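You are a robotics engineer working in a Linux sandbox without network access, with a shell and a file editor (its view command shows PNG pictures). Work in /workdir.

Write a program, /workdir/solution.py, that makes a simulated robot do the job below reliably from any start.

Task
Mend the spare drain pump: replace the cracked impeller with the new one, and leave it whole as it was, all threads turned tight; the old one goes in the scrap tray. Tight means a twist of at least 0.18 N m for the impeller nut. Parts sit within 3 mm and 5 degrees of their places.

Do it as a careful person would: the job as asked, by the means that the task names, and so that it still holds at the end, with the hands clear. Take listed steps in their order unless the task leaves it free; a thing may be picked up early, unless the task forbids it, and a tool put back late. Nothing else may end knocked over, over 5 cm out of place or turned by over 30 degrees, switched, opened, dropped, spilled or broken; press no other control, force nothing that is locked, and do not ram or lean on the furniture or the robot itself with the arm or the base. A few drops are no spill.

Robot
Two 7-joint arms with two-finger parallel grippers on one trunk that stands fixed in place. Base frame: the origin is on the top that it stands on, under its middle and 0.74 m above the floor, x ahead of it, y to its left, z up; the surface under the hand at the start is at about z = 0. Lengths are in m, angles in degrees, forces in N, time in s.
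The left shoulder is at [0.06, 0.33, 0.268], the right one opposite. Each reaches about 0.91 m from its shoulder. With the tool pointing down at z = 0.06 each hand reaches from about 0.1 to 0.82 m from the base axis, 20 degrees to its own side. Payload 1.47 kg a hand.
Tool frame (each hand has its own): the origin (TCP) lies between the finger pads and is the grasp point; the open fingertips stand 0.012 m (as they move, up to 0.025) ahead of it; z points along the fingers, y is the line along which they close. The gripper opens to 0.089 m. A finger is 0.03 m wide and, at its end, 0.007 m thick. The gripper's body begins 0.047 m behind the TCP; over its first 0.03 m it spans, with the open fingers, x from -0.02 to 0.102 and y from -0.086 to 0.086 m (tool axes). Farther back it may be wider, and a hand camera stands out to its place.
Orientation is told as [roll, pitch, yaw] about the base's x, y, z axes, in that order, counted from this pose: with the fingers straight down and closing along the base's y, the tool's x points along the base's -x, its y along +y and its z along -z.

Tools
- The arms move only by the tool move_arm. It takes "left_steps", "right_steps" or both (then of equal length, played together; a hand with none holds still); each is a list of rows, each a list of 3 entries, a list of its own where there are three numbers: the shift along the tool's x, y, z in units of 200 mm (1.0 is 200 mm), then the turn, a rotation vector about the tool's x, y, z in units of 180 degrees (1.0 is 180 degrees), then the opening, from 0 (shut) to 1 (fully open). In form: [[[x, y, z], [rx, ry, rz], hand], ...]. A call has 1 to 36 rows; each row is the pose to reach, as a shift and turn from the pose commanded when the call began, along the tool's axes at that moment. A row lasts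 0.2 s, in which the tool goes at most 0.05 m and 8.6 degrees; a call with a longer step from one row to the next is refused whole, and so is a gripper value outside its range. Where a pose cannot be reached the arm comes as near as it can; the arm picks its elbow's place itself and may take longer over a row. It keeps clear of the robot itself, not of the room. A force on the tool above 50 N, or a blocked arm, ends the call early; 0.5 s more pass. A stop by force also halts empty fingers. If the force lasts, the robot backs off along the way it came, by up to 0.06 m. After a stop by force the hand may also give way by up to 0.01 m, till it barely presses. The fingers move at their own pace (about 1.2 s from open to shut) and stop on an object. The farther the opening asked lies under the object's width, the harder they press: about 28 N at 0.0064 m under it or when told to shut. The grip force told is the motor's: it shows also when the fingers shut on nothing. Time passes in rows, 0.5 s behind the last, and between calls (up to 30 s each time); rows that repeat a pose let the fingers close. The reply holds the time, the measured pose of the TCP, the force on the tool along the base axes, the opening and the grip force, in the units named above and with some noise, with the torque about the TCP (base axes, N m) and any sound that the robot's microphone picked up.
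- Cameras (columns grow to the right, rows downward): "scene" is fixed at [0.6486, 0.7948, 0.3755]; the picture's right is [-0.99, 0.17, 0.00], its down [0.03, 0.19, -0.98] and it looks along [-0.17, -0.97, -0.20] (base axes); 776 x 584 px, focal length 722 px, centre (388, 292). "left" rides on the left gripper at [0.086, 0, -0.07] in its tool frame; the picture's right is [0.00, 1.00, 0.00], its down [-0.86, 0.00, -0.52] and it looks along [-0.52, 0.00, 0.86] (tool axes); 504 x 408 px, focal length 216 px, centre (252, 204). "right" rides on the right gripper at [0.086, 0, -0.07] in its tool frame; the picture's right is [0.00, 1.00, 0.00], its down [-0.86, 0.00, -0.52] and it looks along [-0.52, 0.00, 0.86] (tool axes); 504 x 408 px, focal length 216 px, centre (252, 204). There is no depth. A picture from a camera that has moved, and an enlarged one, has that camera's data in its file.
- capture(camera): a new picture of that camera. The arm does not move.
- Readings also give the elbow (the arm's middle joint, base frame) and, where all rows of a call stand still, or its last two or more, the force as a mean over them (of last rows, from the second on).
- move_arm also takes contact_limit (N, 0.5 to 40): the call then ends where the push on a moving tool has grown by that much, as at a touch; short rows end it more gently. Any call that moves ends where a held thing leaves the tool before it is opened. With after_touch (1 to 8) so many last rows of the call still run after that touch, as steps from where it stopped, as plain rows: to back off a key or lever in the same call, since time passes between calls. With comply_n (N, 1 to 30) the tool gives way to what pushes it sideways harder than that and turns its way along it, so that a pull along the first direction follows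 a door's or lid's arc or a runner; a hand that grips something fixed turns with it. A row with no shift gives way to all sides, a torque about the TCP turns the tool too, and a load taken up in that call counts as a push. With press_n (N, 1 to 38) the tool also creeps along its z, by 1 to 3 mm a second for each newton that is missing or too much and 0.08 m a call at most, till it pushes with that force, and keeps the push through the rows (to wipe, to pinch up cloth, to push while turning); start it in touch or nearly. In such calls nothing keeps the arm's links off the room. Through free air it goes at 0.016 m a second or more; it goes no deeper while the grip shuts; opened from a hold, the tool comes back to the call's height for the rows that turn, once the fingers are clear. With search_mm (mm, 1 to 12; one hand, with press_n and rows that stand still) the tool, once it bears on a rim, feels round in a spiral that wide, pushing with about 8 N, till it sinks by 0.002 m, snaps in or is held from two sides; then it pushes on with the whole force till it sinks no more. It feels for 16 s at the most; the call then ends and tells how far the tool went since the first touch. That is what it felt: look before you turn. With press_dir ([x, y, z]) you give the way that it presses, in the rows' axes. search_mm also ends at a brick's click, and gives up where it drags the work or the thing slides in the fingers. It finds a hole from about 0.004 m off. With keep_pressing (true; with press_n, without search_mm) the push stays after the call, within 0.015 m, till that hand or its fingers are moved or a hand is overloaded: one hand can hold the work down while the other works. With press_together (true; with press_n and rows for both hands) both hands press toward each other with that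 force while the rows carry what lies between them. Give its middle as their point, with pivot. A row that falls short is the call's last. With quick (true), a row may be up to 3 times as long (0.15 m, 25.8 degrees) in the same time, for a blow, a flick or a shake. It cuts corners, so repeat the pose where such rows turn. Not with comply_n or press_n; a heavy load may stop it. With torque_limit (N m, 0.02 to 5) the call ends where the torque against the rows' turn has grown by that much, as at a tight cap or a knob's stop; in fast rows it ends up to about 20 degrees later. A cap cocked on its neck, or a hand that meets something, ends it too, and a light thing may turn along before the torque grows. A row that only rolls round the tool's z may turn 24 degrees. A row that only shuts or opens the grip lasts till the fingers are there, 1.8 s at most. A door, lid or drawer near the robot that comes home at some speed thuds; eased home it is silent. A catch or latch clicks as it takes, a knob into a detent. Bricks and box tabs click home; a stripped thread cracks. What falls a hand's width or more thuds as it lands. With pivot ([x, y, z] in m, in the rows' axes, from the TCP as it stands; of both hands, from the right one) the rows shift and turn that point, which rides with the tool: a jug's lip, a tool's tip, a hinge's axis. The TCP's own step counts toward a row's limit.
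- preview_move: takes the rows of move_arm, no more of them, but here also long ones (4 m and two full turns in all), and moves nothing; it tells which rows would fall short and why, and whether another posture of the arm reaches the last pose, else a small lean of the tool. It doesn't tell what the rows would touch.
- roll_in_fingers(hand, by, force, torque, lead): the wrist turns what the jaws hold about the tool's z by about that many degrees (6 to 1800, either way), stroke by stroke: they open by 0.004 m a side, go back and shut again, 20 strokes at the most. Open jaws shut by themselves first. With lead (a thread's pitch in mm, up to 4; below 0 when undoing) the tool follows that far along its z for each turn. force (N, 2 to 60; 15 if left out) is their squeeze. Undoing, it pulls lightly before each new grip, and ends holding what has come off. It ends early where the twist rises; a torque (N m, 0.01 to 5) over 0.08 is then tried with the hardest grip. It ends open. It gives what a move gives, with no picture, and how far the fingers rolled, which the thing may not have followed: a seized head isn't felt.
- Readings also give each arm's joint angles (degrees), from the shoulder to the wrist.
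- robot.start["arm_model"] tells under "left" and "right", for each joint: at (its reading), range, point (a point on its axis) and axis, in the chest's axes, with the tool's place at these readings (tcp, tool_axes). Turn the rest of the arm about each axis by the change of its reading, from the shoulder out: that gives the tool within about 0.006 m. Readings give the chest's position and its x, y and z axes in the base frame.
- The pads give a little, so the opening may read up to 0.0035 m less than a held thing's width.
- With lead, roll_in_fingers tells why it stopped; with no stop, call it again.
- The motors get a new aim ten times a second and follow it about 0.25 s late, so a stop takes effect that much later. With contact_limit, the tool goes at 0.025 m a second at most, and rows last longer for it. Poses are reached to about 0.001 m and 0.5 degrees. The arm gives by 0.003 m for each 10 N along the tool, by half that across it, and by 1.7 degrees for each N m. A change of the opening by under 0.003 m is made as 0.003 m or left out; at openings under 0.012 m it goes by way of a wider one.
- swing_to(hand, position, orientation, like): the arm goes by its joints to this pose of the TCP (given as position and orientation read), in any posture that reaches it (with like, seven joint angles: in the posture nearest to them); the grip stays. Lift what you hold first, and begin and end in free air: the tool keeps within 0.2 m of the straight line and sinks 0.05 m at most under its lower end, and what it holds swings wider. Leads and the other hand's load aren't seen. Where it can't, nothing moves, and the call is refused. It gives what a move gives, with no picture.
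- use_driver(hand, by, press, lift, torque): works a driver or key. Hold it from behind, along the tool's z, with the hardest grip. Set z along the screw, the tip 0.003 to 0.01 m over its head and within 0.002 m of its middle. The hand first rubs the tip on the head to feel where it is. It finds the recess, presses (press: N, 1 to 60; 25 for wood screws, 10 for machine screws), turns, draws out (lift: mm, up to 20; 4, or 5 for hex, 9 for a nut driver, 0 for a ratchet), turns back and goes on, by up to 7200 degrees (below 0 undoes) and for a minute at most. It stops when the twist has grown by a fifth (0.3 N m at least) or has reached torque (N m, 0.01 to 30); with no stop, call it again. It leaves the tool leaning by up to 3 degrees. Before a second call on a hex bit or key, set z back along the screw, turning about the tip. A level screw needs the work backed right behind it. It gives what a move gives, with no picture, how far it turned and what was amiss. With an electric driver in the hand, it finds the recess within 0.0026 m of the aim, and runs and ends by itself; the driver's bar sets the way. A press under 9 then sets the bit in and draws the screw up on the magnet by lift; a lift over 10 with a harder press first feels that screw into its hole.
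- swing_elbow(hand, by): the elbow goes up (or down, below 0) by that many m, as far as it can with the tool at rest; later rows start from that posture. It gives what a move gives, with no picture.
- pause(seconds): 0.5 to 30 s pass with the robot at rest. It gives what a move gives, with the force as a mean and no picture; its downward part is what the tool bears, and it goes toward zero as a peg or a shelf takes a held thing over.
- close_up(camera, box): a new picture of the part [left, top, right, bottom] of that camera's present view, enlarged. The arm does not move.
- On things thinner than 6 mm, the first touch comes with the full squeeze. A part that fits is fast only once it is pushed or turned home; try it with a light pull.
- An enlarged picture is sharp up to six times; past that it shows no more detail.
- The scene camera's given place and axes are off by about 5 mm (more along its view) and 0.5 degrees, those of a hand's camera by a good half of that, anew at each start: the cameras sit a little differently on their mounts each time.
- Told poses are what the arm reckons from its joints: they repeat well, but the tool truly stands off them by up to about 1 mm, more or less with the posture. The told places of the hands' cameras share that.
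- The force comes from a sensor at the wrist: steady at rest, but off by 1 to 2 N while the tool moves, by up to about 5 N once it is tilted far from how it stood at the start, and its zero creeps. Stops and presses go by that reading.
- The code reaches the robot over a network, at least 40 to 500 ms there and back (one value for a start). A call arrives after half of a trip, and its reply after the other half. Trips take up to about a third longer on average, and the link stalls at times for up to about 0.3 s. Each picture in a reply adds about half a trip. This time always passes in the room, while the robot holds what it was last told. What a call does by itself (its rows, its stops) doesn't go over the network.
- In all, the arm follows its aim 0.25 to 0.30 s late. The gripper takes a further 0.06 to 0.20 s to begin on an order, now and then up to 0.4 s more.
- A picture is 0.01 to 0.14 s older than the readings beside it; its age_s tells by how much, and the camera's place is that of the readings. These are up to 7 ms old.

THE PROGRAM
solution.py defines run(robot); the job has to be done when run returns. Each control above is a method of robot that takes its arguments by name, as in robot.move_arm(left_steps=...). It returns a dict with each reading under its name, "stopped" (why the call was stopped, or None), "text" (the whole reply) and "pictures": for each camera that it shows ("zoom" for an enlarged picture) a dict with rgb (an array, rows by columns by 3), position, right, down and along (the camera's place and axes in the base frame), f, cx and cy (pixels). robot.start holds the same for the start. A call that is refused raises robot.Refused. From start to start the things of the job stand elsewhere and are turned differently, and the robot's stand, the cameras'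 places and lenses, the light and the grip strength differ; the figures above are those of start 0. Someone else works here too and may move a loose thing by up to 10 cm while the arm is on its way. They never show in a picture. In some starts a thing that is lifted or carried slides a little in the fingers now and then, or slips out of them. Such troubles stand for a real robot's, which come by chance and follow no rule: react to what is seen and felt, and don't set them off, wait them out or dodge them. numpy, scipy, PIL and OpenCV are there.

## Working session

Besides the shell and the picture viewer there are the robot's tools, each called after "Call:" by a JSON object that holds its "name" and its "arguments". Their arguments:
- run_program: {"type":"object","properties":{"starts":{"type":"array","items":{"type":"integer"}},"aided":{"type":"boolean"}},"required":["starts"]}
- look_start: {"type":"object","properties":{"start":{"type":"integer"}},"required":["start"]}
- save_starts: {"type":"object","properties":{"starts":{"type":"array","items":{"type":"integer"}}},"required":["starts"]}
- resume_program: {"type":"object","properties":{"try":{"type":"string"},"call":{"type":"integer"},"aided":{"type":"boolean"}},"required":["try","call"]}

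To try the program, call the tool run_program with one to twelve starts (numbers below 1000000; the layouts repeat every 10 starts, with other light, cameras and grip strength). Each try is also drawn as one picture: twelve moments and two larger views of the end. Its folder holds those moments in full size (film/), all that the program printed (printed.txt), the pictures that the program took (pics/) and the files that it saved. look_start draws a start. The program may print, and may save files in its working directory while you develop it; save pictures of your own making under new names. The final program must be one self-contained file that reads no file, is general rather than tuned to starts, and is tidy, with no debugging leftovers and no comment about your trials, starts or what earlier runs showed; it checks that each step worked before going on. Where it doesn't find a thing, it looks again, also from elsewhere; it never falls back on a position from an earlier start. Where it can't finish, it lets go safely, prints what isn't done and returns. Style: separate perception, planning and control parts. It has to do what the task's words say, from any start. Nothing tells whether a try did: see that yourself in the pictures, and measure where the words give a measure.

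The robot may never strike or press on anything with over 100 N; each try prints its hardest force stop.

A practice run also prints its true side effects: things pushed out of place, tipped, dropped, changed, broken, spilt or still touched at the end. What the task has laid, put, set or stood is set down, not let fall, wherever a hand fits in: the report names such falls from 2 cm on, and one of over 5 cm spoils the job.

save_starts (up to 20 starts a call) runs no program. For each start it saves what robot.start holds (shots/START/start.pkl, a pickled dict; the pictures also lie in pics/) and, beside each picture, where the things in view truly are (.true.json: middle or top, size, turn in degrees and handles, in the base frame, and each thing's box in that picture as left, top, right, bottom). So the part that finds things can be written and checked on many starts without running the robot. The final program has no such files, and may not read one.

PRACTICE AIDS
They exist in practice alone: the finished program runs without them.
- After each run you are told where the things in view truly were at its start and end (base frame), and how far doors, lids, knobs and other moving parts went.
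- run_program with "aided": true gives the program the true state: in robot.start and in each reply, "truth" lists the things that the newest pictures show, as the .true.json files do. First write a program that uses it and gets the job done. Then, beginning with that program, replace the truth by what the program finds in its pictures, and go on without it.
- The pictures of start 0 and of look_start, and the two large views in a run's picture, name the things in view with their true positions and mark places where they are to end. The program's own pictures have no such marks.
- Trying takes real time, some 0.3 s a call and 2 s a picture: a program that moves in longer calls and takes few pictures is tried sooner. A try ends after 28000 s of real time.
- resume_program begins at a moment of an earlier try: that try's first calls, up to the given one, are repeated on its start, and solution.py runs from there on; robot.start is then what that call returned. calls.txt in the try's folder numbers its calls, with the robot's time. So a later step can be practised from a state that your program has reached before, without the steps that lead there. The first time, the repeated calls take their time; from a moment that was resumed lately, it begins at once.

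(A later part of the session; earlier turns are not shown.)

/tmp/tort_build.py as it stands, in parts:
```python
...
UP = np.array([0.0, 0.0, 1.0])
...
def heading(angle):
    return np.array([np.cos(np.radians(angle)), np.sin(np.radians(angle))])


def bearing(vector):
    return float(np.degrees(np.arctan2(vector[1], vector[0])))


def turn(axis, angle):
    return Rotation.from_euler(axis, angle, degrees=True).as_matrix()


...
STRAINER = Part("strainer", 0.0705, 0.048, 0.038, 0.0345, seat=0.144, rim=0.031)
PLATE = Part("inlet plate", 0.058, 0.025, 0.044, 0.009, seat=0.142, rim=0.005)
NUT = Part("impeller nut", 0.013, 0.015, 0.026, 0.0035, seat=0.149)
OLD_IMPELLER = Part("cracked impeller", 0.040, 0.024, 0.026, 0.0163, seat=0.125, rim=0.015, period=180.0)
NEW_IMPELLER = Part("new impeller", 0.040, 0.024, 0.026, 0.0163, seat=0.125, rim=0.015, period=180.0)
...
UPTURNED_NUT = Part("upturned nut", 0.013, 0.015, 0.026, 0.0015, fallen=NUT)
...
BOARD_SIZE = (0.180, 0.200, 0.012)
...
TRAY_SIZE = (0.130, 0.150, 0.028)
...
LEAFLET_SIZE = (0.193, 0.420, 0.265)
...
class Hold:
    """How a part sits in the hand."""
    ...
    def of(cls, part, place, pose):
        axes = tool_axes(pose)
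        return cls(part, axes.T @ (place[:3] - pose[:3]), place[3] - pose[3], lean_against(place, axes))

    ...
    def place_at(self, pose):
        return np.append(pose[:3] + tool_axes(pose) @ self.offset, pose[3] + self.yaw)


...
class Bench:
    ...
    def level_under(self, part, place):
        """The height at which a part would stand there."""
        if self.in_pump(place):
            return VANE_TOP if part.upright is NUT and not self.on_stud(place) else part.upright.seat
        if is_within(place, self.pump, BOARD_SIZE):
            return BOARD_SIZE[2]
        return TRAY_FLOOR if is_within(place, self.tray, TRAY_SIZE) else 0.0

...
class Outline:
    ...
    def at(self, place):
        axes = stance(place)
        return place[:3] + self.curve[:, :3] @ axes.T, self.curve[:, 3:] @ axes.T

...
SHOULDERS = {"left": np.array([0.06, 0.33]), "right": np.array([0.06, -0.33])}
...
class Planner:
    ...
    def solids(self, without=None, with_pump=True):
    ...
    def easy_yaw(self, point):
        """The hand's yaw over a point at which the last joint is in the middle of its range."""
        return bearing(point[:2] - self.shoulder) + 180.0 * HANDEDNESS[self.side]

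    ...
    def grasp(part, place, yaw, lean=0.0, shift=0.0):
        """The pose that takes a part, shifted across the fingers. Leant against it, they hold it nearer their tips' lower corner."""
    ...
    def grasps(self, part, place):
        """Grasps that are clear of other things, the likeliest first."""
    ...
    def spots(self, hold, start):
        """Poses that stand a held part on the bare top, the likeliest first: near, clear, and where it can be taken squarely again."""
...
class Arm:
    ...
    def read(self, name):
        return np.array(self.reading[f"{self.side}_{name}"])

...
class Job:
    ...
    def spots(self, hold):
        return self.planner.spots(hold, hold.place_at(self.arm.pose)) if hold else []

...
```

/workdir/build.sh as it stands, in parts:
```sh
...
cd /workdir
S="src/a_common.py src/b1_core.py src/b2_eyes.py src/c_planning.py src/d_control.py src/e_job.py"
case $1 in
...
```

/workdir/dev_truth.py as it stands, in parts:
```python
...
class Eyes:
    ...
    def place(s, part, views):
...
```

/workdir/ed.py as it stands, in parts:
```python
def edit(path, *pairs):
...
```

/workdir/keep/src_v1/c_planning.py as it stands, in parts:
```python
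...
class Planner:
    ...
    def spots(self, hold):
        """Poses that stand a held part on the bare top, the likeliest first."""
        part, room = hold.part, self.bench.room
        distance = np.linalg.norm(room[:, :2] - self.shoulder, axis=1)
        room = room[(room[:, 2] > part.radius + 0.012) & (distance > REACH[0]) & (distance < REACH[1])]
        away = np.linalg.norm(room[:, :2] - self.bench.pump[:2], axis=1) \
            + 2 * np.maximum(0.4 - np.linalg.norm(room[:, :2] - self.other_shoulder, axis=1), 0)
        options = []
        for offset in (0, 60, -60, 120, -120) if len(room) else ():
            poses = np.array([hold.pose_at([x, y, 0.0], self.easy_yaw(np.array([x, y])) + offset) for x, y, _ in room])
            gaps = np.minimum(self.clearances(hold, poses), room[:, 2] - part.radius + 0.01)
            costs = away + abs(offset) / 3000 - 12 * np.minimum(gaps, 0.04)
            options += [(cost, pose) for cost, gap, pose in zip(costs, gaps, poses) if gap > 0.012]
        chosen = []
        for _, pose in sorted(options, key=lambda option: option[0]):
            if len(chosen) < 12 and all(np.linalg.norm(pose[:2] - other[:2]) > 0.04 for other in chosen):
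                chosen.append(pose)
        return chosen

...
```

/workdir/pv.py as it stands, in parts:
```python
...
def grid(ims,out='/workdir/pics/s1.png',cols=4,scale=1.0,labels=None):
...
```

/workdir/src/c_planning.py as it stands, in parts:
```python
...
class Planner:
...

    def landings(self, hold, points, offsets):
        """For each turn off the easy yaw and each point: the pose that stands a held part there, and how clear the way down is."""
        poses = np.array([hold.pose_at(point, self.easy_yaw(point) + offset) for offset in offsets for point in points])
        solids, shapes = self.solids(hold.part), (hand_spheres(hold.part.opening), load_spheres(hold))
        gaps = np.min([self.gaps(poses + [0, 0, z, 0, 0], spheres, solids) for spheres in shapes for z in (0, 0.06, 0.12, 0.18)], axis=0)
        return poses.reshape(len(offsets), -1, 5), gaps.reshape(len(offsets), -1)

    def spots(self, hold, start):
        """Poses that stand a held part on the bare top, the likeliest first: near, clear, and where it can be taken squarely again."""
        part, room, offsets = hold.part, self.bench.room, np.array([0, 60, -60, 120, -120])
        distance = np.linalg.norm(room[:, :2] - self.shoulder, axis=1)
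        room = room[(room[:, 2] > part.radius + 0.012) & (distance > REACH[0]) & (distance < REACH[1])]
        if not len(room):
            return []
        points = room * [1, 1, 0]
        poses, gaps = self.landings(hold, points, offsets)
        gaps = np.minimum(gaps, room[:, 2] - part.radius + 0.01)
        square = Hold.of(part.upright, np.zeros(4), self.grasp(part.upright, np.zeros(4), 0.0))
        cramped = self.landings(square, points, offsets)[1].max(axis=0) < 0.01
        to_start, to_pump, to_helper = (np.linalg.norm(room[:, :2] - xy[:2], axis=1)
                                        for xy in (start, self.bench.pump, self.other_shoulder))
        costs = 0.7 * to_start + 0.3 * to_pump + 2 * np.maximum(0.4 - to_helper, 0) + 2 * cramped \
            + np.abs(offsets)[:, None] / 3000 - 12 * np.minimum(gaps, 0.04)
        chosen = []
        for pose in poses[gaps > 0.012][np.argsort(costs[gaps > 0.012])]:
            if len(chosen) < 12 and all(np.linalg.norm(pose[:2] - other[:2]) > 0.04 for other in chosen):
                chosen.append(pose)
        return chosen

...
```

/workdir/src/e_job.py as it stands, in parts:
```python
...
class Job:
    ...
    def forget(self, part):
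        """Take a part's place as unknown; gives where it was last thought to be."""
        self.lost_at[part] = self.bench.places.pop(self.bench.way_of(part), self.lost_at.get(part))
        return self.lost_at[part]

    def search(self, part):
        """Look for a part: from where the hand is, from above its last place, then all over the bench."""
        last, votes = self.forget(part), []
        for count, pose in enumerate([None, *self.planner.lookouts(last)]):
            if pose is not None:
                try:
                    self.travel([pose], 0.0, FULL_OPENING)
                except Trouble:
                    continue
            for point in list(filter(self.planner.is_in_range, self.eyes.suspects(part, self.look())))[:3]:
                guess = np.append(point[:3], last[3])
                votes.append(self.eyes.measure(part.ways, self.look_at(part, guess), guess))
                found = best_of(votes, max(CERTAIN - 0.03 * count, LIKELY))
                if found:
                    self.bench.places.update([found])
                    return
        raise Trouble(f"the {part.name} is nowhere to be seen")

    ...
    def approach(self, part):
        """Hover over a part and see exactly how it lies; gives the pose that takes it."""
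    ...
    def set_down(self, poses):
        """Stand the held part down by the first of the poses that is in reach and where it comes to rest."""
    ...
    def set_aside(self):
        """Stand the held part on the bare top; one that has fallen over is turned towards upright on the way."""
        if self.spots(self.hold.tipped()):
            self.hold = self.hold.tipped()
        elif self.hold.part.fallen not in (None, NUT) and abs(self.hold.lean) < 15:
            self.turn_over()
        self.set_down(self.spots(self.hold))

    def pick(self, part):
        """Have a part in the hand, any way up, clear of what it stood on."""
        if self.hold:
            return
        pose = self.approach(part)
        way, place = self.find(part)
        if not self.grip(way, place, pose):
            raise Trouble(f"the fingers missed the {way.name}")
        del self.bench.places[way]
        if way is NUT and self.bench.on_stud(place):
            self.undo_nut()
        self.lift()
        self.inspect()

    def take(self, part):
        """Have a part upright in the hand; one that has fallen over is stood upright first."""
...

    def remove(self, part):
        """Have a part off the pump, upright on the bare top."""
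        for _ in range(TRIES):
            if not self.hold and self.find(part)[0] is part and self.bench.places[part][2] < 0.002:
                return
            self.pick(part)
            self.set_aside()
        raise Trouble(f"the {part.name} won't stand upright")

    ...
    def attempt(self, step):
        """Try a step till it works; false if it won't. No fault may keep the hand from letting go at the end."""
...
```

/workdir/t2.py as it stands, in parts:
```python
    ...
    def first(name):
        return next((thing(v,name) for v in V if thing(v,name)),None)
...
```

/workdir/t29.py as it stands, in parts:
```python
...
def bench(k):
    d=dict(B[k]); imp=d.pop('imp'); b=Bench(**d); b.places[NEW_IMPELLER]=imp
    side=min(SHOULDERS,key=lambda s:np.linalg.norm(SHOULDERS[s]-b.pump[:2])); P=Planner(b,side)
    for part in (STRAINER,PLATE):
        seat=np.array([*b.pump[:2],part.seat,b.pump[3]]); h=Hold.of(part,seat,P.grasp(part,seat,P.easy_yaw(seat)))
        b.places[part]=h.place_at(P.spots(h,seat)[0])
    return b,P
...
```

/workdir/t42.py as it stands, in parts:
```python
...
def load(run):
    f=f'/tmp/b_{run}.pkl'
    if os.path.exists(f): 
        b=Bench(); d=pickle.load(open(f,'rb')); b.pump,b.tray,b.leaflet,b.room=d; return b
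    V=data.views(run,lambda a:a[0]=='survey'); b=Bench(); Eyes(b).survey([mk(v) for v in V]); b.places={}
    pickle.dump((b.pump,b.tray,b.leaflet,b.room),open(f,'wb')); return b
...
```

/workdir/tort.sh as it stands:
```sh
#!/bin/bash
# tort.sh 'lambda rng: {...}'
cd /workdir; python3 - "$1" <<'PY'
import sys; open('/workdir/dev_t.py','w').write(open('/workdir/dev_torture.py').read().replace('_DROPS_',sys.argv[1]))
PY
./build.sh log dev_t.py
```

```bash
cd /workdir && cat > t51.py <<'EOF'
# map: where on the top can a dropped nut be taken, with the other parts standing where the program puts them?
from t42 import *
import collections
ims=[]
for k in [int(a) for a in sys.argv[1].split(',')]:
    run=f'036_start{k}'; b=load(run)
    imp=np.array([float(x) for x in open(f'runs/{run}/log.txt').read().split('bench True')[1].split('\n')[0].split('[')[-1].strip(' ]').split()])
    side=min(SHOULDERS,key=lambda s:np.linalg.norm(SHOULDERS[s]-b.pump[:2])); P=Planner(b,side); b.places={NEW_IMPELLER:imp}
    for part in (STRAINER,PLATE,NUT):
        seat=b.seat(part); h=Hold.of(part,seat,P.grasp(part,seat,P.easy_yaw(seat))); b.places[part]=h.place_at(P.spots(h,seat)[0])
    spot=b.places.pop(NUT); b.places[OLD_IMPELLER]=b.tray+[0,0,.004,0]; del b.places[NEW_IMPELLER]
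    S=1000; im=np.zeros((900,700,3),np.uint8); px=lambda p:(int((p[0]+0.1)*S),int((0.45-p[1])*S))
    C=collections.Counter()
    for x in np.arange(-0.06,0.6,0.03):
      for y in np.arange(-0.36,0.42,0.03):
        p=np.array([x,y,0,0.]); 
        t=np.clip((p[:2]-b.pump[:2])@(spot[:2]-b.pump[:2])/np.sum((spot[:2]-b.pump[:2])**2),0,1)
        if np.linalg.norm(p[:2]-b.pump[:2]-t*(spot[:2]-b.pump[:2]))>0.2: continue
        p[2]=b.level_under(NUT,p)
        if min((s[:,:3]@(p[:3]+UP*.01)-s[:,3]).max() for s in P.solids())<NUT.radius-0.004 and p[2]==0 or np.linalg.norm(p[:2]-b.pump[:2])<0.06: col=(70,70,70)
        else:
            G=P.grasps(UPTURNED_NUT,p); col=(0,200,0); tag='ok'
            if not G:
                col=(255,0,0); tag='none'
                for o in (STRAINER,PLATE):
                    keep=b.places.pop(o)
                    if P.grasps(UPTURNED_NUT,p): col=(255,200,0); tag='move'
                    b.places[o]=keep
            C[tag]+=1
        cv2.circle(im,px(p),8,col,-1)
    for part,p in b.places.items(): cv2.circle(im,px(p),int(part.radius*S),(255,255,255),1)
    cv2.circle(im,px(spot),13,(255,255,0),2); cv2.circle(im,px(b.pump),72,(80,150,255),2)
    for pl,sz in ((b.pump,BOARD_SIZE),(b.tray,TRAY_SIZE),(b.leaflet,LEAFLET_SIZE)):
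        c=[px(pl[:2]+turn('z',pl[3])[:2,:2]@[sx*sz[0]/2,sy*sz[1]/2]) for sx,sy in((1,1),(1,-1),(-1,-1),(-1,1))]; cv2.polylines(im,[np.array(c)],True,(200,200,200),1)
    print(k,dict(C),flush=True); ims.append(im)
grid(ims,f'/workdir/pics/m{sys.argv[2]}.png',cols=3,scale=0.55)
EOF
time (python3 t51.py 81,84,90 a & python3 t51.py 82,85,87 b; wait)
```

```text
82 {'none': 41, 'ok': 92, 'move': 5}
81 {'none': 50, 'ok': 81, 'move': 4}
85 {'none': 58, 'ok': 79}
84 {'none': 34, 'ok': 150, 'move': 6}
90 {'ok': 58, 'none': 30, 'move': 6}
87 {'none': 31, 'ok': 155, 'move': 2}
real	5m34.570s
user	10m39.490s
sys	0m0.841s
```

View /workdir/pics/ma.png

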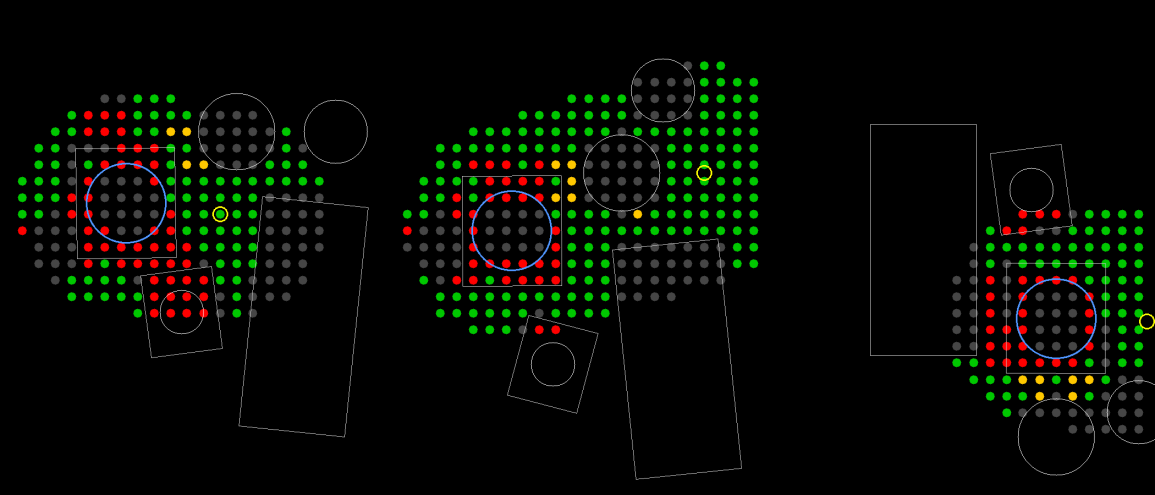

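View /workdir/pics/mb.png

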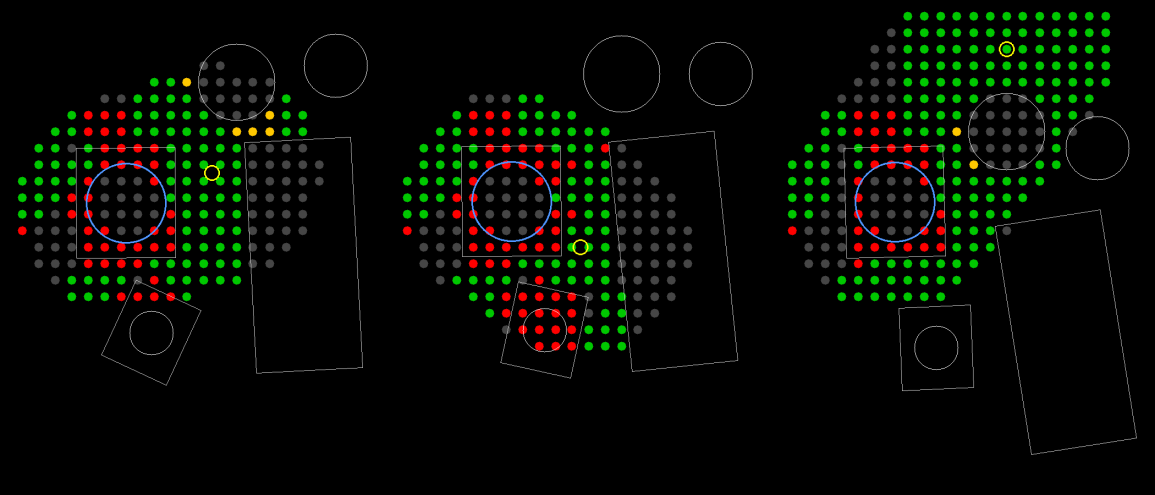

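```bash
cd /workdir && grep -n 'bench' runs/059_start160/log.txt; awk '/^!! drop/{f=1} f{print; n++} n>75{exit}' runs/059_start160/log.txt | cut -c1-250
```

```text
8:      bench True [  0.4202  -0.1313   0.     360.1891] [0.375  0.1025 0.     7.5   ] [0.179 0.014 0.    0.   ] [ 0.5325  0.0453  0.     39.7882]
!! drop impeller nut d 0.16 z 0.11
154 288.1 r travel<_drop_travel<bring 7 p 0.5648 -0.1331 0.2183 o 0.2 0.1 -145.3 F 0.2 0.2 0.2 Tz 0.0 w 0.0559 g 0.1 q 43 15 -25 101 7 65 -18 ez 0.54 | 
155 289.7 r check_grip<travel<_drop_travel 2 p 0.5652 -0.1336 0.258 o 0.2 0.2 -145.3 F 0.5 -0.1 -0.7 Tz 0.0 w 0.0889 g 0.2 q 43 14 -25 96 6 71 -18 ez 0.54 | 
Trouble: the impeller nut slipped from the fingers.
      suspects impeller nut [ 0.596 -0.2    0.003  0.   ] [ 0.4044 -0.1418  0.155   0.    ] [ 0.4004 -0.1578  0.149   0.    ] true ([0.594, -0.204, 0.008], 180)
      measure upturned nut [  0.594   -0.2038   0.     365.4387] 0.75 err [ 0.   0.2 -0.5] 130.4 tilt 180
159 297.8 r travel<_drop_travel<approach 12 p 0.6165 -0.1738 0.0825 o 0.0 -28.0 -126.6 F 1.4 0.4 0.0 Tz -0.07 w 0.0889 g 0.0 q 35 53 -23 65 2 88 -37 ez 0.4 | 
      measure upturned nut [  0.5932  -0.2046   0.     365.4371] 0.76 err [-0.8 -0.6 -0.5] 130.4 tilt 180
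161 304.0 r grip<pick<take 3 p 0.6057 -0.1882 0.0502 o 0.0 -28.0 -126.6 F 1.3 0.3 -0.2 Tz -0.06 w 0.0486 g 0.0 q 35 52 -23 73 2 81 -37 ez 0.41 | 
162 306.0 r grip<pick<take 6 contact=5 p 0.5988 -0.1974 0.0297 o 0.0 -28.0 -126.6 F 1.5 0.4 -0.1 Tz -0.07 w 0.0486 g 0.1 q 35 52 -22 77 2 77 -37 ez 0.41 | 
163 307.7 r grip<pick<take 1 p 0.5989 -0.1972 0.0307 o 0.1 -28.0 -126.7 F 0.7 0.2 2.9 Tz -0.06 w 0.0258 g 27.8 q 35 52 -22 77 1 77 -37 ez 0.41 | 
164 309.3 r lift<pick<take 4 p 0.5988 -0.1968 0.0458 o 0.1 -28.0 -126.7 F 1.4 0.4 -0.6 Tz -0.08 w 0.0258 g 27.3 q 37 51 -24 77 2 78 -38 ez 0.42 | 
165 310.2 r lift<pick<take 1 p 0.6047 -0.1882 0.0663 o 0.0 -28.0 -126.7 F 0.9 0.2 -0.4 Tz -0.04 w 0.0258 g 27.9 q 36 51 -24 72 2 82 -37 ez 0.42 | 
167 320.5 r travel<_drop_travel<set_down 25 p 0.6162 -0.1364 0.0729 o -0.3 43.7 74.1 F 1.4 0.4 -1.2 Tz -0.14 w 0.0258 g 27.7 q 52 76 -57 46 19 100 120 ez 0.31 |  the right upper arm leant on something, up to 42 N hardest press of base, trunk or arm s
168 322.1 r raise_elbow<travel<_drop_travel 0 p 0.6166 -0.1379 0.0717 o 0.1 44.0 73.9 F 1.4 0.5 -1.2 Tz -0.13 w 0.0258 g 27.8 q 46 71 -38 45 2 100 128 ez 0.33 |  right hand out of reach, approached as far as the arm can: row 1 the right upper arm lea
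169 323.4 r set_down<set_aside<take 2 p 0.6051 -0.1778 0.047 o 0.0 43.8 74.2 F 1.5 0.7 -1.2 Tz -0.14 w 0.0258 g 28.2 q 50 64 -39 65 1 87 127 ez 0.36 |  hardest press of base, trunk or arm so far: 41 N
170 325.3 r lower<set_down<set_aside 7 contact=4 p 0.6054 -0.1774 0.0299 o 0.0 43.9 74.2 F 1.3 0.4 -0.5 Tz -0.12 w 0.0258 g 28.0 q 50 66 -38 65 1 86 128 ez 0.35 | stopped in row 6 (right hand): the force on the tool changed by as much as was asked; t
171 327.2 r release<set_down<set_aside 3 p 0.6171 -0.1376 0.0728 o 0.0 43.9 74.2 F 1.3 0.9 -0.6 Tz -0.11 w 0.0479 g 0.0 q 46 70 -37 46 2 99 127 ez 0.33 |  hardest press of base, trunk or arm so far: 41 N
173 335.4 r travel<_drop_travel<approach 28 p 0.5926 -0.2203 0.0917 o -0.2 20.0 -106.0 F 0.0 -0.2 0.3 Tz -0.01 w 0.0885 g 0.2 q -46 34 56 118 -15 35 -60 ez 0.49 |  hardest press of base, trunk or arm so far: 41 N
174 336.9 r raise_elbow<travel<_drop_travel 0 p 0.5928 -0.2205 0.0915 o 0.0 19.9 -106.1 F -0.2 0.0 0.3 Tz 0.0 w 0.0885 g 0.1 q -23 23 31 118 12 35 -78 ez 0.52 |  right hand out of reach, approached as far as the arm can: row 1 hardest press of base, 
      measure nut on its side [ 0.6071 -0.195   0.     74.7521] 0.79 err [ 0.1 -2.   0. ] -0.2 tilt 90
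177 341.8 r travel<_drop_travel<approach 3 p 0.5994 -0.2206 0.0913 o 0.0 19.8 -105.5 F 0.1 -0.4 0.5 Tz 0.01 w 0.0885 g 0.0 q -22 24 30 117 11 35 -78 ez 0.52 |  hardest press of base, trunk or arm so far: 41 N
      measure nut on its side [ 0.6069 -0.1955  0.     74.5214] 0.8 err [-0.1 -2.5  0. ] -0.5 tilt 90
179 345.9 r grip<pick<take 3 p 0.603 -0.2089 0.0576 o 0.1 19.8 -105.0 F -0.1 -0.6 0.3 Tz 0.0 w 0.0483 g 0.0 q -20 29 29 116 9 31 -77 ez 0.5 |  hardest press of base, trunk or arm so far: 41 N
180 347.8 r grip<pick<take 6 contact=5 p 0.6051 -0.2008 0.0345 o 0.1 19.8 -105.0 F 0.4 -0.3 0.3 Tz 0.02 w 0.0483 g 0.1 q -18 33 28 115 8 28 -76 ez 0.49 |  hardest press of base, trunk or arm so far: 41 N
181 349.3 r grip<pick<take 1 p 0.6052 -0.2011 0.0345 o -0.2 20.1 -105.5 F 0.3 -0.2 0.7 Tz 0.0 w 0.0258 g 27.7 q -18 33 28 115 8 28 -76 ez 0.49 |  hardest press of base, trunk or arm so far: 41 N
182 350.8 r lift<pick<take 4 p 0.6057 -0.2016 0.0508 o -0.2 20.1 -105.5 F 0.1 -0.4 0.0 Tz 0.0 w 0.0258 g 28.1 q -19 31 29 115 9 30 -76 ez 0.5 |  hardest press of base, trunk or arm so far: 41 N
183 351.7 r lift<pick<take 1 p 0.6032 -0.209 0.0733 o -0.1 20.1 -105.3 F 0.0 -0.6 -0.6 Tz 0.01 w 0.0258 g 27.7 q -20 28 30 116 10 33 -77 ez 0.51 |  hardest press of base, trunk or arm so far: 41 N
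185 358.3 r travel<_drop_travel<set_down 11 p 0.6164 -0.1551 0.0887 o 0.0 -22.1 -162.5 F 1.7 0.2 -0.1 Tz -0.04 w 0.0258 g 28.1 q 14 51 7 62 -5 89 2 ez 0.41 |  hardest press of base, trunk or arm so far: 41 N
186 360.0 r set_down<set_aside<take 1 p 0.5957 -0.1624 0.0519 o 0.0 -22.0 -162.4 F 1.5 0.5 -0.1 Tz -0.01 w 0.0258 g 28.0 q 13 48 7 74 -5 80 3 ez 0.42 |  hardest press of base, trunk or arm so far: 41 N
187 362.2 r lower<set_down<set_aside 8 contact=4 p 0.5957 -0.1618 0.0333 o 0.0 -22.1 -162.4 F 1.7 0.4 0.0 Tz -0.02 w 0.0258 g 28.1 q 13 50 7 75 -5 78 3 ez 0.42 | stopped in row 8 (right hand): the force on the tool changed by as much as was asked; th
188 364.9 r release<set_down<set_aside 3 p 0.6159 -0.1555 0.0888 o 0.0 -22.0 -162.4 F 1.3 0.2 0.4 Tz -0.03 w 0.0479 g 0.1 q 14 51 7 63 -5 88 2 ez 0.41 |  hardest press of base, trunk or arm so far: 41 N
190 373.2 r travel<_drop_travel<approach 28 p 0.599 -0.1602 0.092 o 0.2 11.8 17.4 F 1.0 0.3 0.2 Tz -0.01 w 0.0885 g 0.2 q 37 38 -25 88 16 70 170 ez 0.47 |  hardest press of base, trunk or arm so far: 41 N
      measure impeller nut [ 0.5982 -0.1618  0.     17.4462] 0.91 err [ 0.2  0.2 -0.5] 23.4 tilt 0
193 385.0 r travel<_drop_travel<approach 28 p 0.5983 -0.1616 0.0882 o 0.1 0.3 -162.7 F 0.3 0.2 0.0 Tz 0.0 w 0.0885 g 0.1 q 11 27 8 105 -5 48 3 ez 0.5 |  hardest press of base, trunk or arm so far: 41 N
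      measure impeller nut [ 0.5978 -0.1622  0.     17.4455] 0.81 err [-0.2 -0.2 -0.5] 23.4 tilt 0
195 391.9 r grip<pick<take 3 p 0.5979 -0.1625 0.052 o 0.3 -0.1 -162.8 F 0.4 0.1 -0.1 Tz -0.01 w 0.0483 g 0.2 q 11 31 7 106 -6 44 4 ez 0.49 |  hardest press of base, trunk or arm so far: 41 N
196 393.8 r grip<pick<take 6 contact=5 p 0.5977 -0.1626 0.0276 o 0.3 -0.1 -162.8 F 0.3 0.0 -0.1 Tz 0.0 w 0.0483 g 0.0 q 11 34 7 106 -6 41 4 ez 0.48 |  hardest press of base, trunk or arm so far: 41 N
197 395.3 r grip<pick<take 1 p 0.5979 -0.1625 0.0275 o 0.0 -0.2 -162.7 F 0.2 0.4 0.5 Tz 0.0 w 0.0255 g 27.7 q 11 34 7 106 -6 41 4 ez 0.48 |  hardest press of base, trunk or arm so far: 41 N
198 397.1 r lift<pick<take 5 p 0.5983 -0.1619 0.0442 o 0.1 -0.2 -162.7 F 0.3 0.2 -0.2 Tz -0.01 w 0.0255 g 28.0 q 11 32 7 105 -6 43 4 ez 0.49 |  hardest press of base, trunk or arm so far: 41 N
199 398.0 r lift<pick<take 1 p 0.5969 -0.1624 0.0671 o -0.1 0.2 -162.7 F 0.4 0.3 -0.2 Tz 0.0 w 0.0255 g 27.7 q 11 29 7 106 -5 45 3 ez 0.5 |  hardest press of base, trunk or arm so far: 41 N
      hold [ 0.0003 -0.      0.0262] 180.1 0.0 change [ 0.0003  0.     -0.0019] -0.0 [np.float64(0.84)] err [ 0.3 -0.2  0.4] 22.4 tilt 0
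202 403.6 r travel<_drop_travel<bring 22 p 0.4209 -0.1306 0.218 o 0.2 0.1 -31.1 F 0.0 0.4 -0.3 Tz 0.0 w 0.0255 g 27.7 q 12 -11 16 130 4 60 -123 ez 0.56 |  hardest press of base, trunk or arm so far: 41 N
      hold [ 0.0006 -0.      0.027 ] 180.1 0.0 change [0.0003 0.     0.0008] 0.0 [np.float64(0.86)] err [ 0.4 -0.2 -0.5] 23.0 tilt 0
204 404.9 r bring<start_nut<fit_nut 1 p 0.4201 -0.1302 0.1941 o 0.2 0.1 -30.7 F 0.2 0.1 -0.1 Tz 0.0 w 0.0255 g 28.0 q 12 -9 17 132 3 56 -123 ez 0.56 |  hardest press of base, trunk or arm so far: 41 N
205 407.7 r lower<start_nut<fit_nut 11 contact=4 p 0.4214 -0.1308 0.1821 o 0.2 0.1 -30.7 F 0.1 0.1 0.2 Tz 0.0 w 0.0255 g 28.1 q 12 -8 17 133 3 54 -123 ez 0.56 | stopped in row 10 (right hand): the force on the tool changed by as much as was asked; th
206 415.1 r start_nut<fit_nut<_attempt 33 torque_=0.2 p 0.4204 -0.1292 0.1807 o -0.1 0.0 88.9 F 0.9 0.2 0.8 Tz 0.02 w 0.0255 g 27.8 q -4 -9 32 133 6 54 116 ez 0.56 |  hardest press of base, trunk or arm so far: 41 N
207 416.0 r is_nut_held_down<start_nut<fit_nut 1 p 0.4204 -0.1292 0.1807 o -0.1 0.0 88.9 F 2.7 1.2 -4.3 Tz -0.02 w 0.0255 g 27.9 q -4 -9 32 133 6 54 116 ez 0.56 |  hardest press of base, trunk or arm so far: 41 N
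208 421.1 r regrip<run_down_nut<fit_nut 14 p 0.4205 -0.1299 0.1776 o -0.1 -0.1 -30.9 F 0.1 -0.4 0.1 Tz 0.01 w 0.0255 g 27.7 q 15 -8 14 134 2 54 -122 ez 0.56 |  hardest press of base, trunk or arm so far: 41 N
209 424.8 r run_down_nut<fit_nut<_attempt 12 torque_=0.2 p 0.4202 -0.1303 0.177 o -0.1 -0.2 89.1 F 0.5 0.0 0.5 Tz 0.0 w 0.0255 g 28.0 q 0 -8 28 134 5 54 116 ez 0.56 |  hardest press of base, trunk or arm so far: 41 N
210 429.7 r regrip<run_down_nut<fit_nut 14 p 0.4209 -0.1301 0.1778 o -0.1 -0.1 -30.8 F -0.7 -2.1 0.2 Tz 0.01 w 0.0255 g 27.8 q 17 -8 12 134 2 54 -122 ez 0.56 |  hardest press of base, trunk or arm so far: 41 N
211 432.8 r run_down_nut<fit_nut<_attempt 12 torque_=0.2 p 0.4207 -0.13 0.1771 o 0.1 0.0 89.0 F -0.5 -0.5 2.6 Tz 0.01 w 0.0255 g 27.8 q -3 -8 31 134 5 54 116 ez 0.56 |  hardest press of base, trunk or arm so far: 41 N
212 437.7 r regrip<run_down_nut<fit_nut 14 p 0.4211 -0.1303 0.1774 o 0.0 0.1 -30.7 F -0.3 -0.5 0.3 Tz 0.0 w 0.0255 g 27.7 q 16 -7 13 134 2 54 -122 ez 0.57 |  hardest press of base, trunk or arm so far: 41 N
213 440.9 r run_down_nut<fit_nut<_attempt 12 torque_=0.2 p 0.4207 -0.13 0.1766 o 0.0 0.2 88.9 F 0.9 0.3 0.2 Tz 0.0 w 0.0255 g 28.2 q 1 -8 28 134 4 54 117 ez 0.56 |  hardest press of base, trunk or arm so far: 41 N
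214 445.8 r regrip<run_down_nut<fit_nut 14 p 0.42 -0.1299 0.1779 o -0.1 -0.2 -31.1 F -1.2 -1.7 0.5 Tz -0.02 w 0.0255 g 27.5 q 18 -8 11 134 2 54 -121 ez 0.56 |  hardest press of base, trunk or arm so far: 41 N
215 449.1 r run_down_nut<fit_nut<_attempt 12 torque_=0.2 p 0.4204 -0.1305 0.177 o -0.1 0.1 88.7 F 1.0 -2.4 2.6 Tz 0.02 w 0.0251 g 28.2 q -2 -8 30 134 5 54 116 ez 0.57 |  hardest press of base, trunk or arm so far: 41 N
216 453.8 r regrip<run_down_nut<fit_nut 14 p 0.4203 -0.1298 0.1779 o -0.1 -0.1 -31.0 F -0.5 -1.2 0.2 Tz -0.01 w 0.0255 g 27.6 q 16 -8 13 134 2 54 -121 ez 0.56 |  hardest press of base, trunk or arm so far: 41 N
217 457.0 r run_down_nut<fit_nut<_attempt 12 torque_=0.2 p 0.4204 -0.1309 0.1771 o -0.2 0.0 88.7 F 1.0 -1.9 3.1 Tz -0.03 w 0.0255 g 27.4 q 1 -8 27 134 5 54 117 ez 0.57 |  hardest press of base, trunk or arm so far: 41 N
218 461.5 r regrip<run_down_nut<fit_nut 14 p 0.42 -0.1297 0.1782 o -0.2 0.0 -30.7 F -1.2 -1.0 0.3 Tz 0.0 w 0.0255 g 28.5 q 18 -7 10 134 2 54 -121 ez 0.57 |  hardest press of base, trunk or arm so far: 41 N
219 464.7 r run_down_nut<fit_nut<_attempt 12 torque_=0.2 p 0.4204 -0.1309 0.1775 o -0.1 -0.1 88.7 F -2.8 -3.7 3.4 Tz 0.02 w 0.0255 g 27.7 q -3 -9 31 134 6 54 116 ez 0.56 |  hardest press of base, trunk or arm so far: 41 N
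220 469.9 r regrip<run_down_nut<fit_nut 14 p 0.4202 -0.1299 0.1782 o 0.2 -0.1 -30.7 F -1.3 -0.9 0.6 Tz 0.01 w 0.0255 g 27.2 q 16 -8 13 134 2 54 -122 ez 0.57 |  hardest press of base, trunk or arm so far: 41 N
221 473.0 r run_down_nut<fit_nut<_attempt 12 torque_=0.2 p 0.4205 -0.1306 0.1771 o 0.1 -0.1 88.4 F -2.1 -3.8 3.5 Tz 0.02 w 0.0255 g 27.5 q 1 -8 27 134 5 54 117 ez 0.56 |  hardest press of base, trunk or arm so far: 41 N
222 478.3 r regrip<run_down_nut<fit_nut 14 p 0.4203 -0.1299 0.1775 o -0.3 0.1 -31.2 F -1.1 -1.8 1.1 Tz -0.03 w 0.0255 g 28.2 q 18 -7 11 133 2 54 -121 ez 0.56 |  hardest press of base, trunk or arm so far: 41 N
223 481.9 r run_down_nut<fit_nut<_attempt 12 torque_=0.2 p 0.4204 -0.1297 0.1769 o -0.2 0.2 89.8 F 1.3 1.1 0.1 Tz -0.22 w 0.0251 g 28.0 q 3 -8 25 134 4 54 116 ez 0.57 | stopped in row 12 (right hand): the torque grew by the amount asked; the commande
224 483.2 r tighten_nut<run_down_nut<fit_nut 3 p 0.4205 -0.1297 0.177 o 0.0 -0.2 87.9 F 0.9 0.3 0.1 Tz 0.26 w 0.0251 g 28.2 q 3 -8 25 134 4 54 118 ez 0.56 |  hardest press of base, trunk or arm so far: 41 N
225 484.5 r tighten_nut<run_down_nut<fit_nut 3 p 0.4205 -0.1296 0.1769 o -0.1 -0.2 85.0 F 0.4 0.3 0.0 Tz 0.3 w 0.0251 g 28.5 q 3 -8 25 134 4 53 120 ez 0.56 |  hardest press of base, trunk or arm so far: 41 N
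226 486.2 r release<leave_seated<fit_nut 3 p 0.4199 -0.1302 0.2365 o 0.0 0.0 84.5 F 0.4 0.5 0.5 Tz -0.01 w 0.0483 g 0.1 q 3 -12 24 127 6 64 120 ez 0.56 |  hardest press of base, trunk or arm so far: 41 N
      measure impeller nut [  0.4204  -0.1298   0.149  359.8207] 0.87 err [ 0.4  0.2 -0.5] -132.2 tilt 0
=== fit_plate call 227 t 486.2
229 492.9 r travel<_drop_travel<approach 21 p 0.5719 -0.299 0.0924 o -0.2 0.0 -176.2 F 0.2 -0.1 -0.2 Tz 0.0 w 0.0885 g 0.1 q -4 18 8 117 -4 44 2 ez 0.53 |  hardest press of base, trunk or arm so far: 41 N
      measure inlet plate [  0.5705  -0.2999   0.     333.8883] 0.83 err [ 0.6  0.1 -0.5] -0.1 tilt 0
231 494.9 r grip<pick<take 3 p 0.5713 -0.2991 0.0566 o -0.2 0.1 -176.3 F 0.0 0.5 0.3 Tz -0.01 w 0.0665 g 0.0 q -4 22 8 119 -4 39 3 ez 0.52 |  hardest press of base, trunk or arm so far: 41 N
232 496.8 r grip<pick<take 6 contact=5 p 0.5708 -0.2993 0.0317 o -0.2 0.1 -176.2 F 0.2 0.2 0.4 Tz -0.01 w 0.0665 g 0.1 q -4 25 7 119 -5 36 3 ez 0.51 |  hardest press of base, trunk or arm so far: 41 N
233 499.0 r grip<pick<take 1 p 0.5713 -0.2992 0.0322 o 0.0 -0.2 -176.5 F 0.5 0.1 -0.3 Tz -0.02 w 0.0441 g 27.1 q -4 26 7 119 -5 36 4 ez 0.51 |  hardest press of base, trunk or arm so far: 41 N
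234 500.5 r lift<pick<take 4 p 0.5702 -0.2999 0.0477 o 0.0 -0.2 -176.5 F 0.2 0.2 -0.5 Tz -0.01 w 0.0441 g 27.2 q -4 23 7 119 -5 38 3 ez 0.52 |  hardest press of base, trunk or arm so far: 41 N
235 501.5 r lift<pick<take 1 p 0.5704 -0.2993 0.0725 o 0.0 0.1 -176.5 F 0.2 0.9 -0.4 Tz -0.01 w 0.0441 g 27.5 q -4 20 8 118 -4 41 3 ez 0.53 |  hardest press of base, trunk or arm so far: 41 N
```

```bash
cd /workdir && cat ed.py && python3 - <<'EOF'
from ed import edit
edit('src/c_planning.py',
('''    def landings(self, hold, points, offsets):''',
'''    def crowding(self, part, place):
        """The larger parts that stand on the top so near to a part that they may keep the hand from it."""
        return [other.upright for other, at in self.bench.places.items() if at[2] < 0.002 and other.radius > part.radius
                and np.linalg.norm(at[:3] - place[:3]) < other.radius + part.radius + 0.06]

    def landings(self, hold, points, offsets):'''),
('''        """Poses that stand a held part on the bare top, the likeliest first: near, clear, and where it can be taken squarely again."""
''','''        """Poses that stand a held part on the bare top, the likeliest first.

        They are near, clear, don't stretch the arm so far that its elbow sinks, and let the part be taken squarely again."""
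'''),
('''        costs = 0.7 * to_start + 0.3 * to_pump + 2 * np.maximum(0.4 - to_helper, 0) + 2 * cramped \\
''','''        wrists = poses[..., :2] + 0.3 * np.sin(np.radians(hold.lean)) * np.moveaxis(heading(poses[..., 3]), 0, -1)
        stretched = np.maximum(np.linalg.norm(wrists - self.shoulder, axis=2) - 0.6, 0)
        costs = 0.7 * to_start + 0.3 * to_pump + 2 * np.maximum(0.4 - to_helper, 0) + 2 * cramped + 4 * stretched \\
'''))
edit('src/e_job.py',
('''            except Trouble:
                self.forget(part)
                raise
            seen_way''','''            except Trouble:
                for other in self.planner.crowding(way, place):
                    self.attempt(partial(self.move_away, other, place))
                self.forget(part)
                raise
            seen_way'''),
('''        if self.hold:
            return
        pose = self.approach(part)''','''        if self.hold and self.hold.part.upright is not part:
            self.set_aside()
        if self.hold:
            return
        pose = self.approach(part)'''),
('''    def remove(self, part):''','''    def move_away(self, part, point):
        """Stand a loose part farther off from a point."""
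        self.take(part)
        here = self.hold.place_at(self.arm.pose)[:2]
        self.set_down(self.planner.spots(self.hold, here + 0.2 * heading(bearing(here - point[:2]))))

    def remove(self, part):'''))
EOF
diff -r keep/src_final2 src; ./tort.sh 'lambda rng: {NUT: (int(rng.integers(1,3)), rng.uniform(0.12,0.22))}'
```

```text
def edit(path, *pairs):
    s=open(path).read()
    for p in pairs:
        if len(p)==2:
            assert p[0] in s, p[0][:70]
            s=s.replace(p[0],p[1],1)
        else:
            i=s.index(p[0]); j=s.index(p[1],i) if p[1] else len(s); s=s[:i]+p[2]+s[j:]
    open(path,'w').write(s)
diff -r keep/src_final2/c_planning.py src/c_planning.py
232a233,237
>     def crowding(self, part, place):
>         """The larger parts that stand on the top so near to a part that they may keep the hand from it."""
>         return [other.upright for other, at in self.bench.places.items() if at[2] < 0.002 and other.radius > part.radius
>                 and np.linalg.norm(at[:3] - place[:3]) < other.radius + part.radius + 0.06]
> 
241c246,248
<         """Poses that stand a held part on the bare top, the likeliest first: near, clear, and where it can be taken squarely again."""
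---
>         """Poses that stand a held part on the bare top, the likeliest first.
> 
>         They are near, clear, don't stretch the arm so far that its elbow sinks, and let the part be taken squarely again."""
254c261,263
<         costs = 0.7 * to_start + 0.3 * to_pump + 2 * np.maximum(0.4 - to_helper, 0) + 2 * cramped \
---
>         wrists = poses[..., :2] + 0.3 * np.sin(np.radians(hold.lean)) * np.moveaxis(heading(poses[..., 3]), 0, -1)
>         stretched = np.maximum(np.linalg.norm(wrists - self.shoulder, axis=2) - 0.6, 0)
>         costs = 0.7 * to_start + 0.3 * to_pump + 2 * np.maximum(0.4 - to_helper, 0) + 2 * cramped + 4 * stretched \
diff -r keep/src_final2/e_job.py src/e_job.py
156a157,158
>                 for other in self.planner.crowding(way, place):
>                     self.attempt(partial(self.move_away, other, place))
246a249,250
>         if self.hold and self.hold.part.upright is not part:
>             self.set_aside()
266a271,276
> 
>     def move_away(self, part, point):
>         """Stand a loose part farther off from a point."""
>         self.take(part)
>         here = self.hold.place_at(self.arm.pose)[:2]
>         self.set_down(self.planner.spots(self.hold, here + 0.2 * heading(bearing(here - point[:2]))))
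2087 solution.py
```

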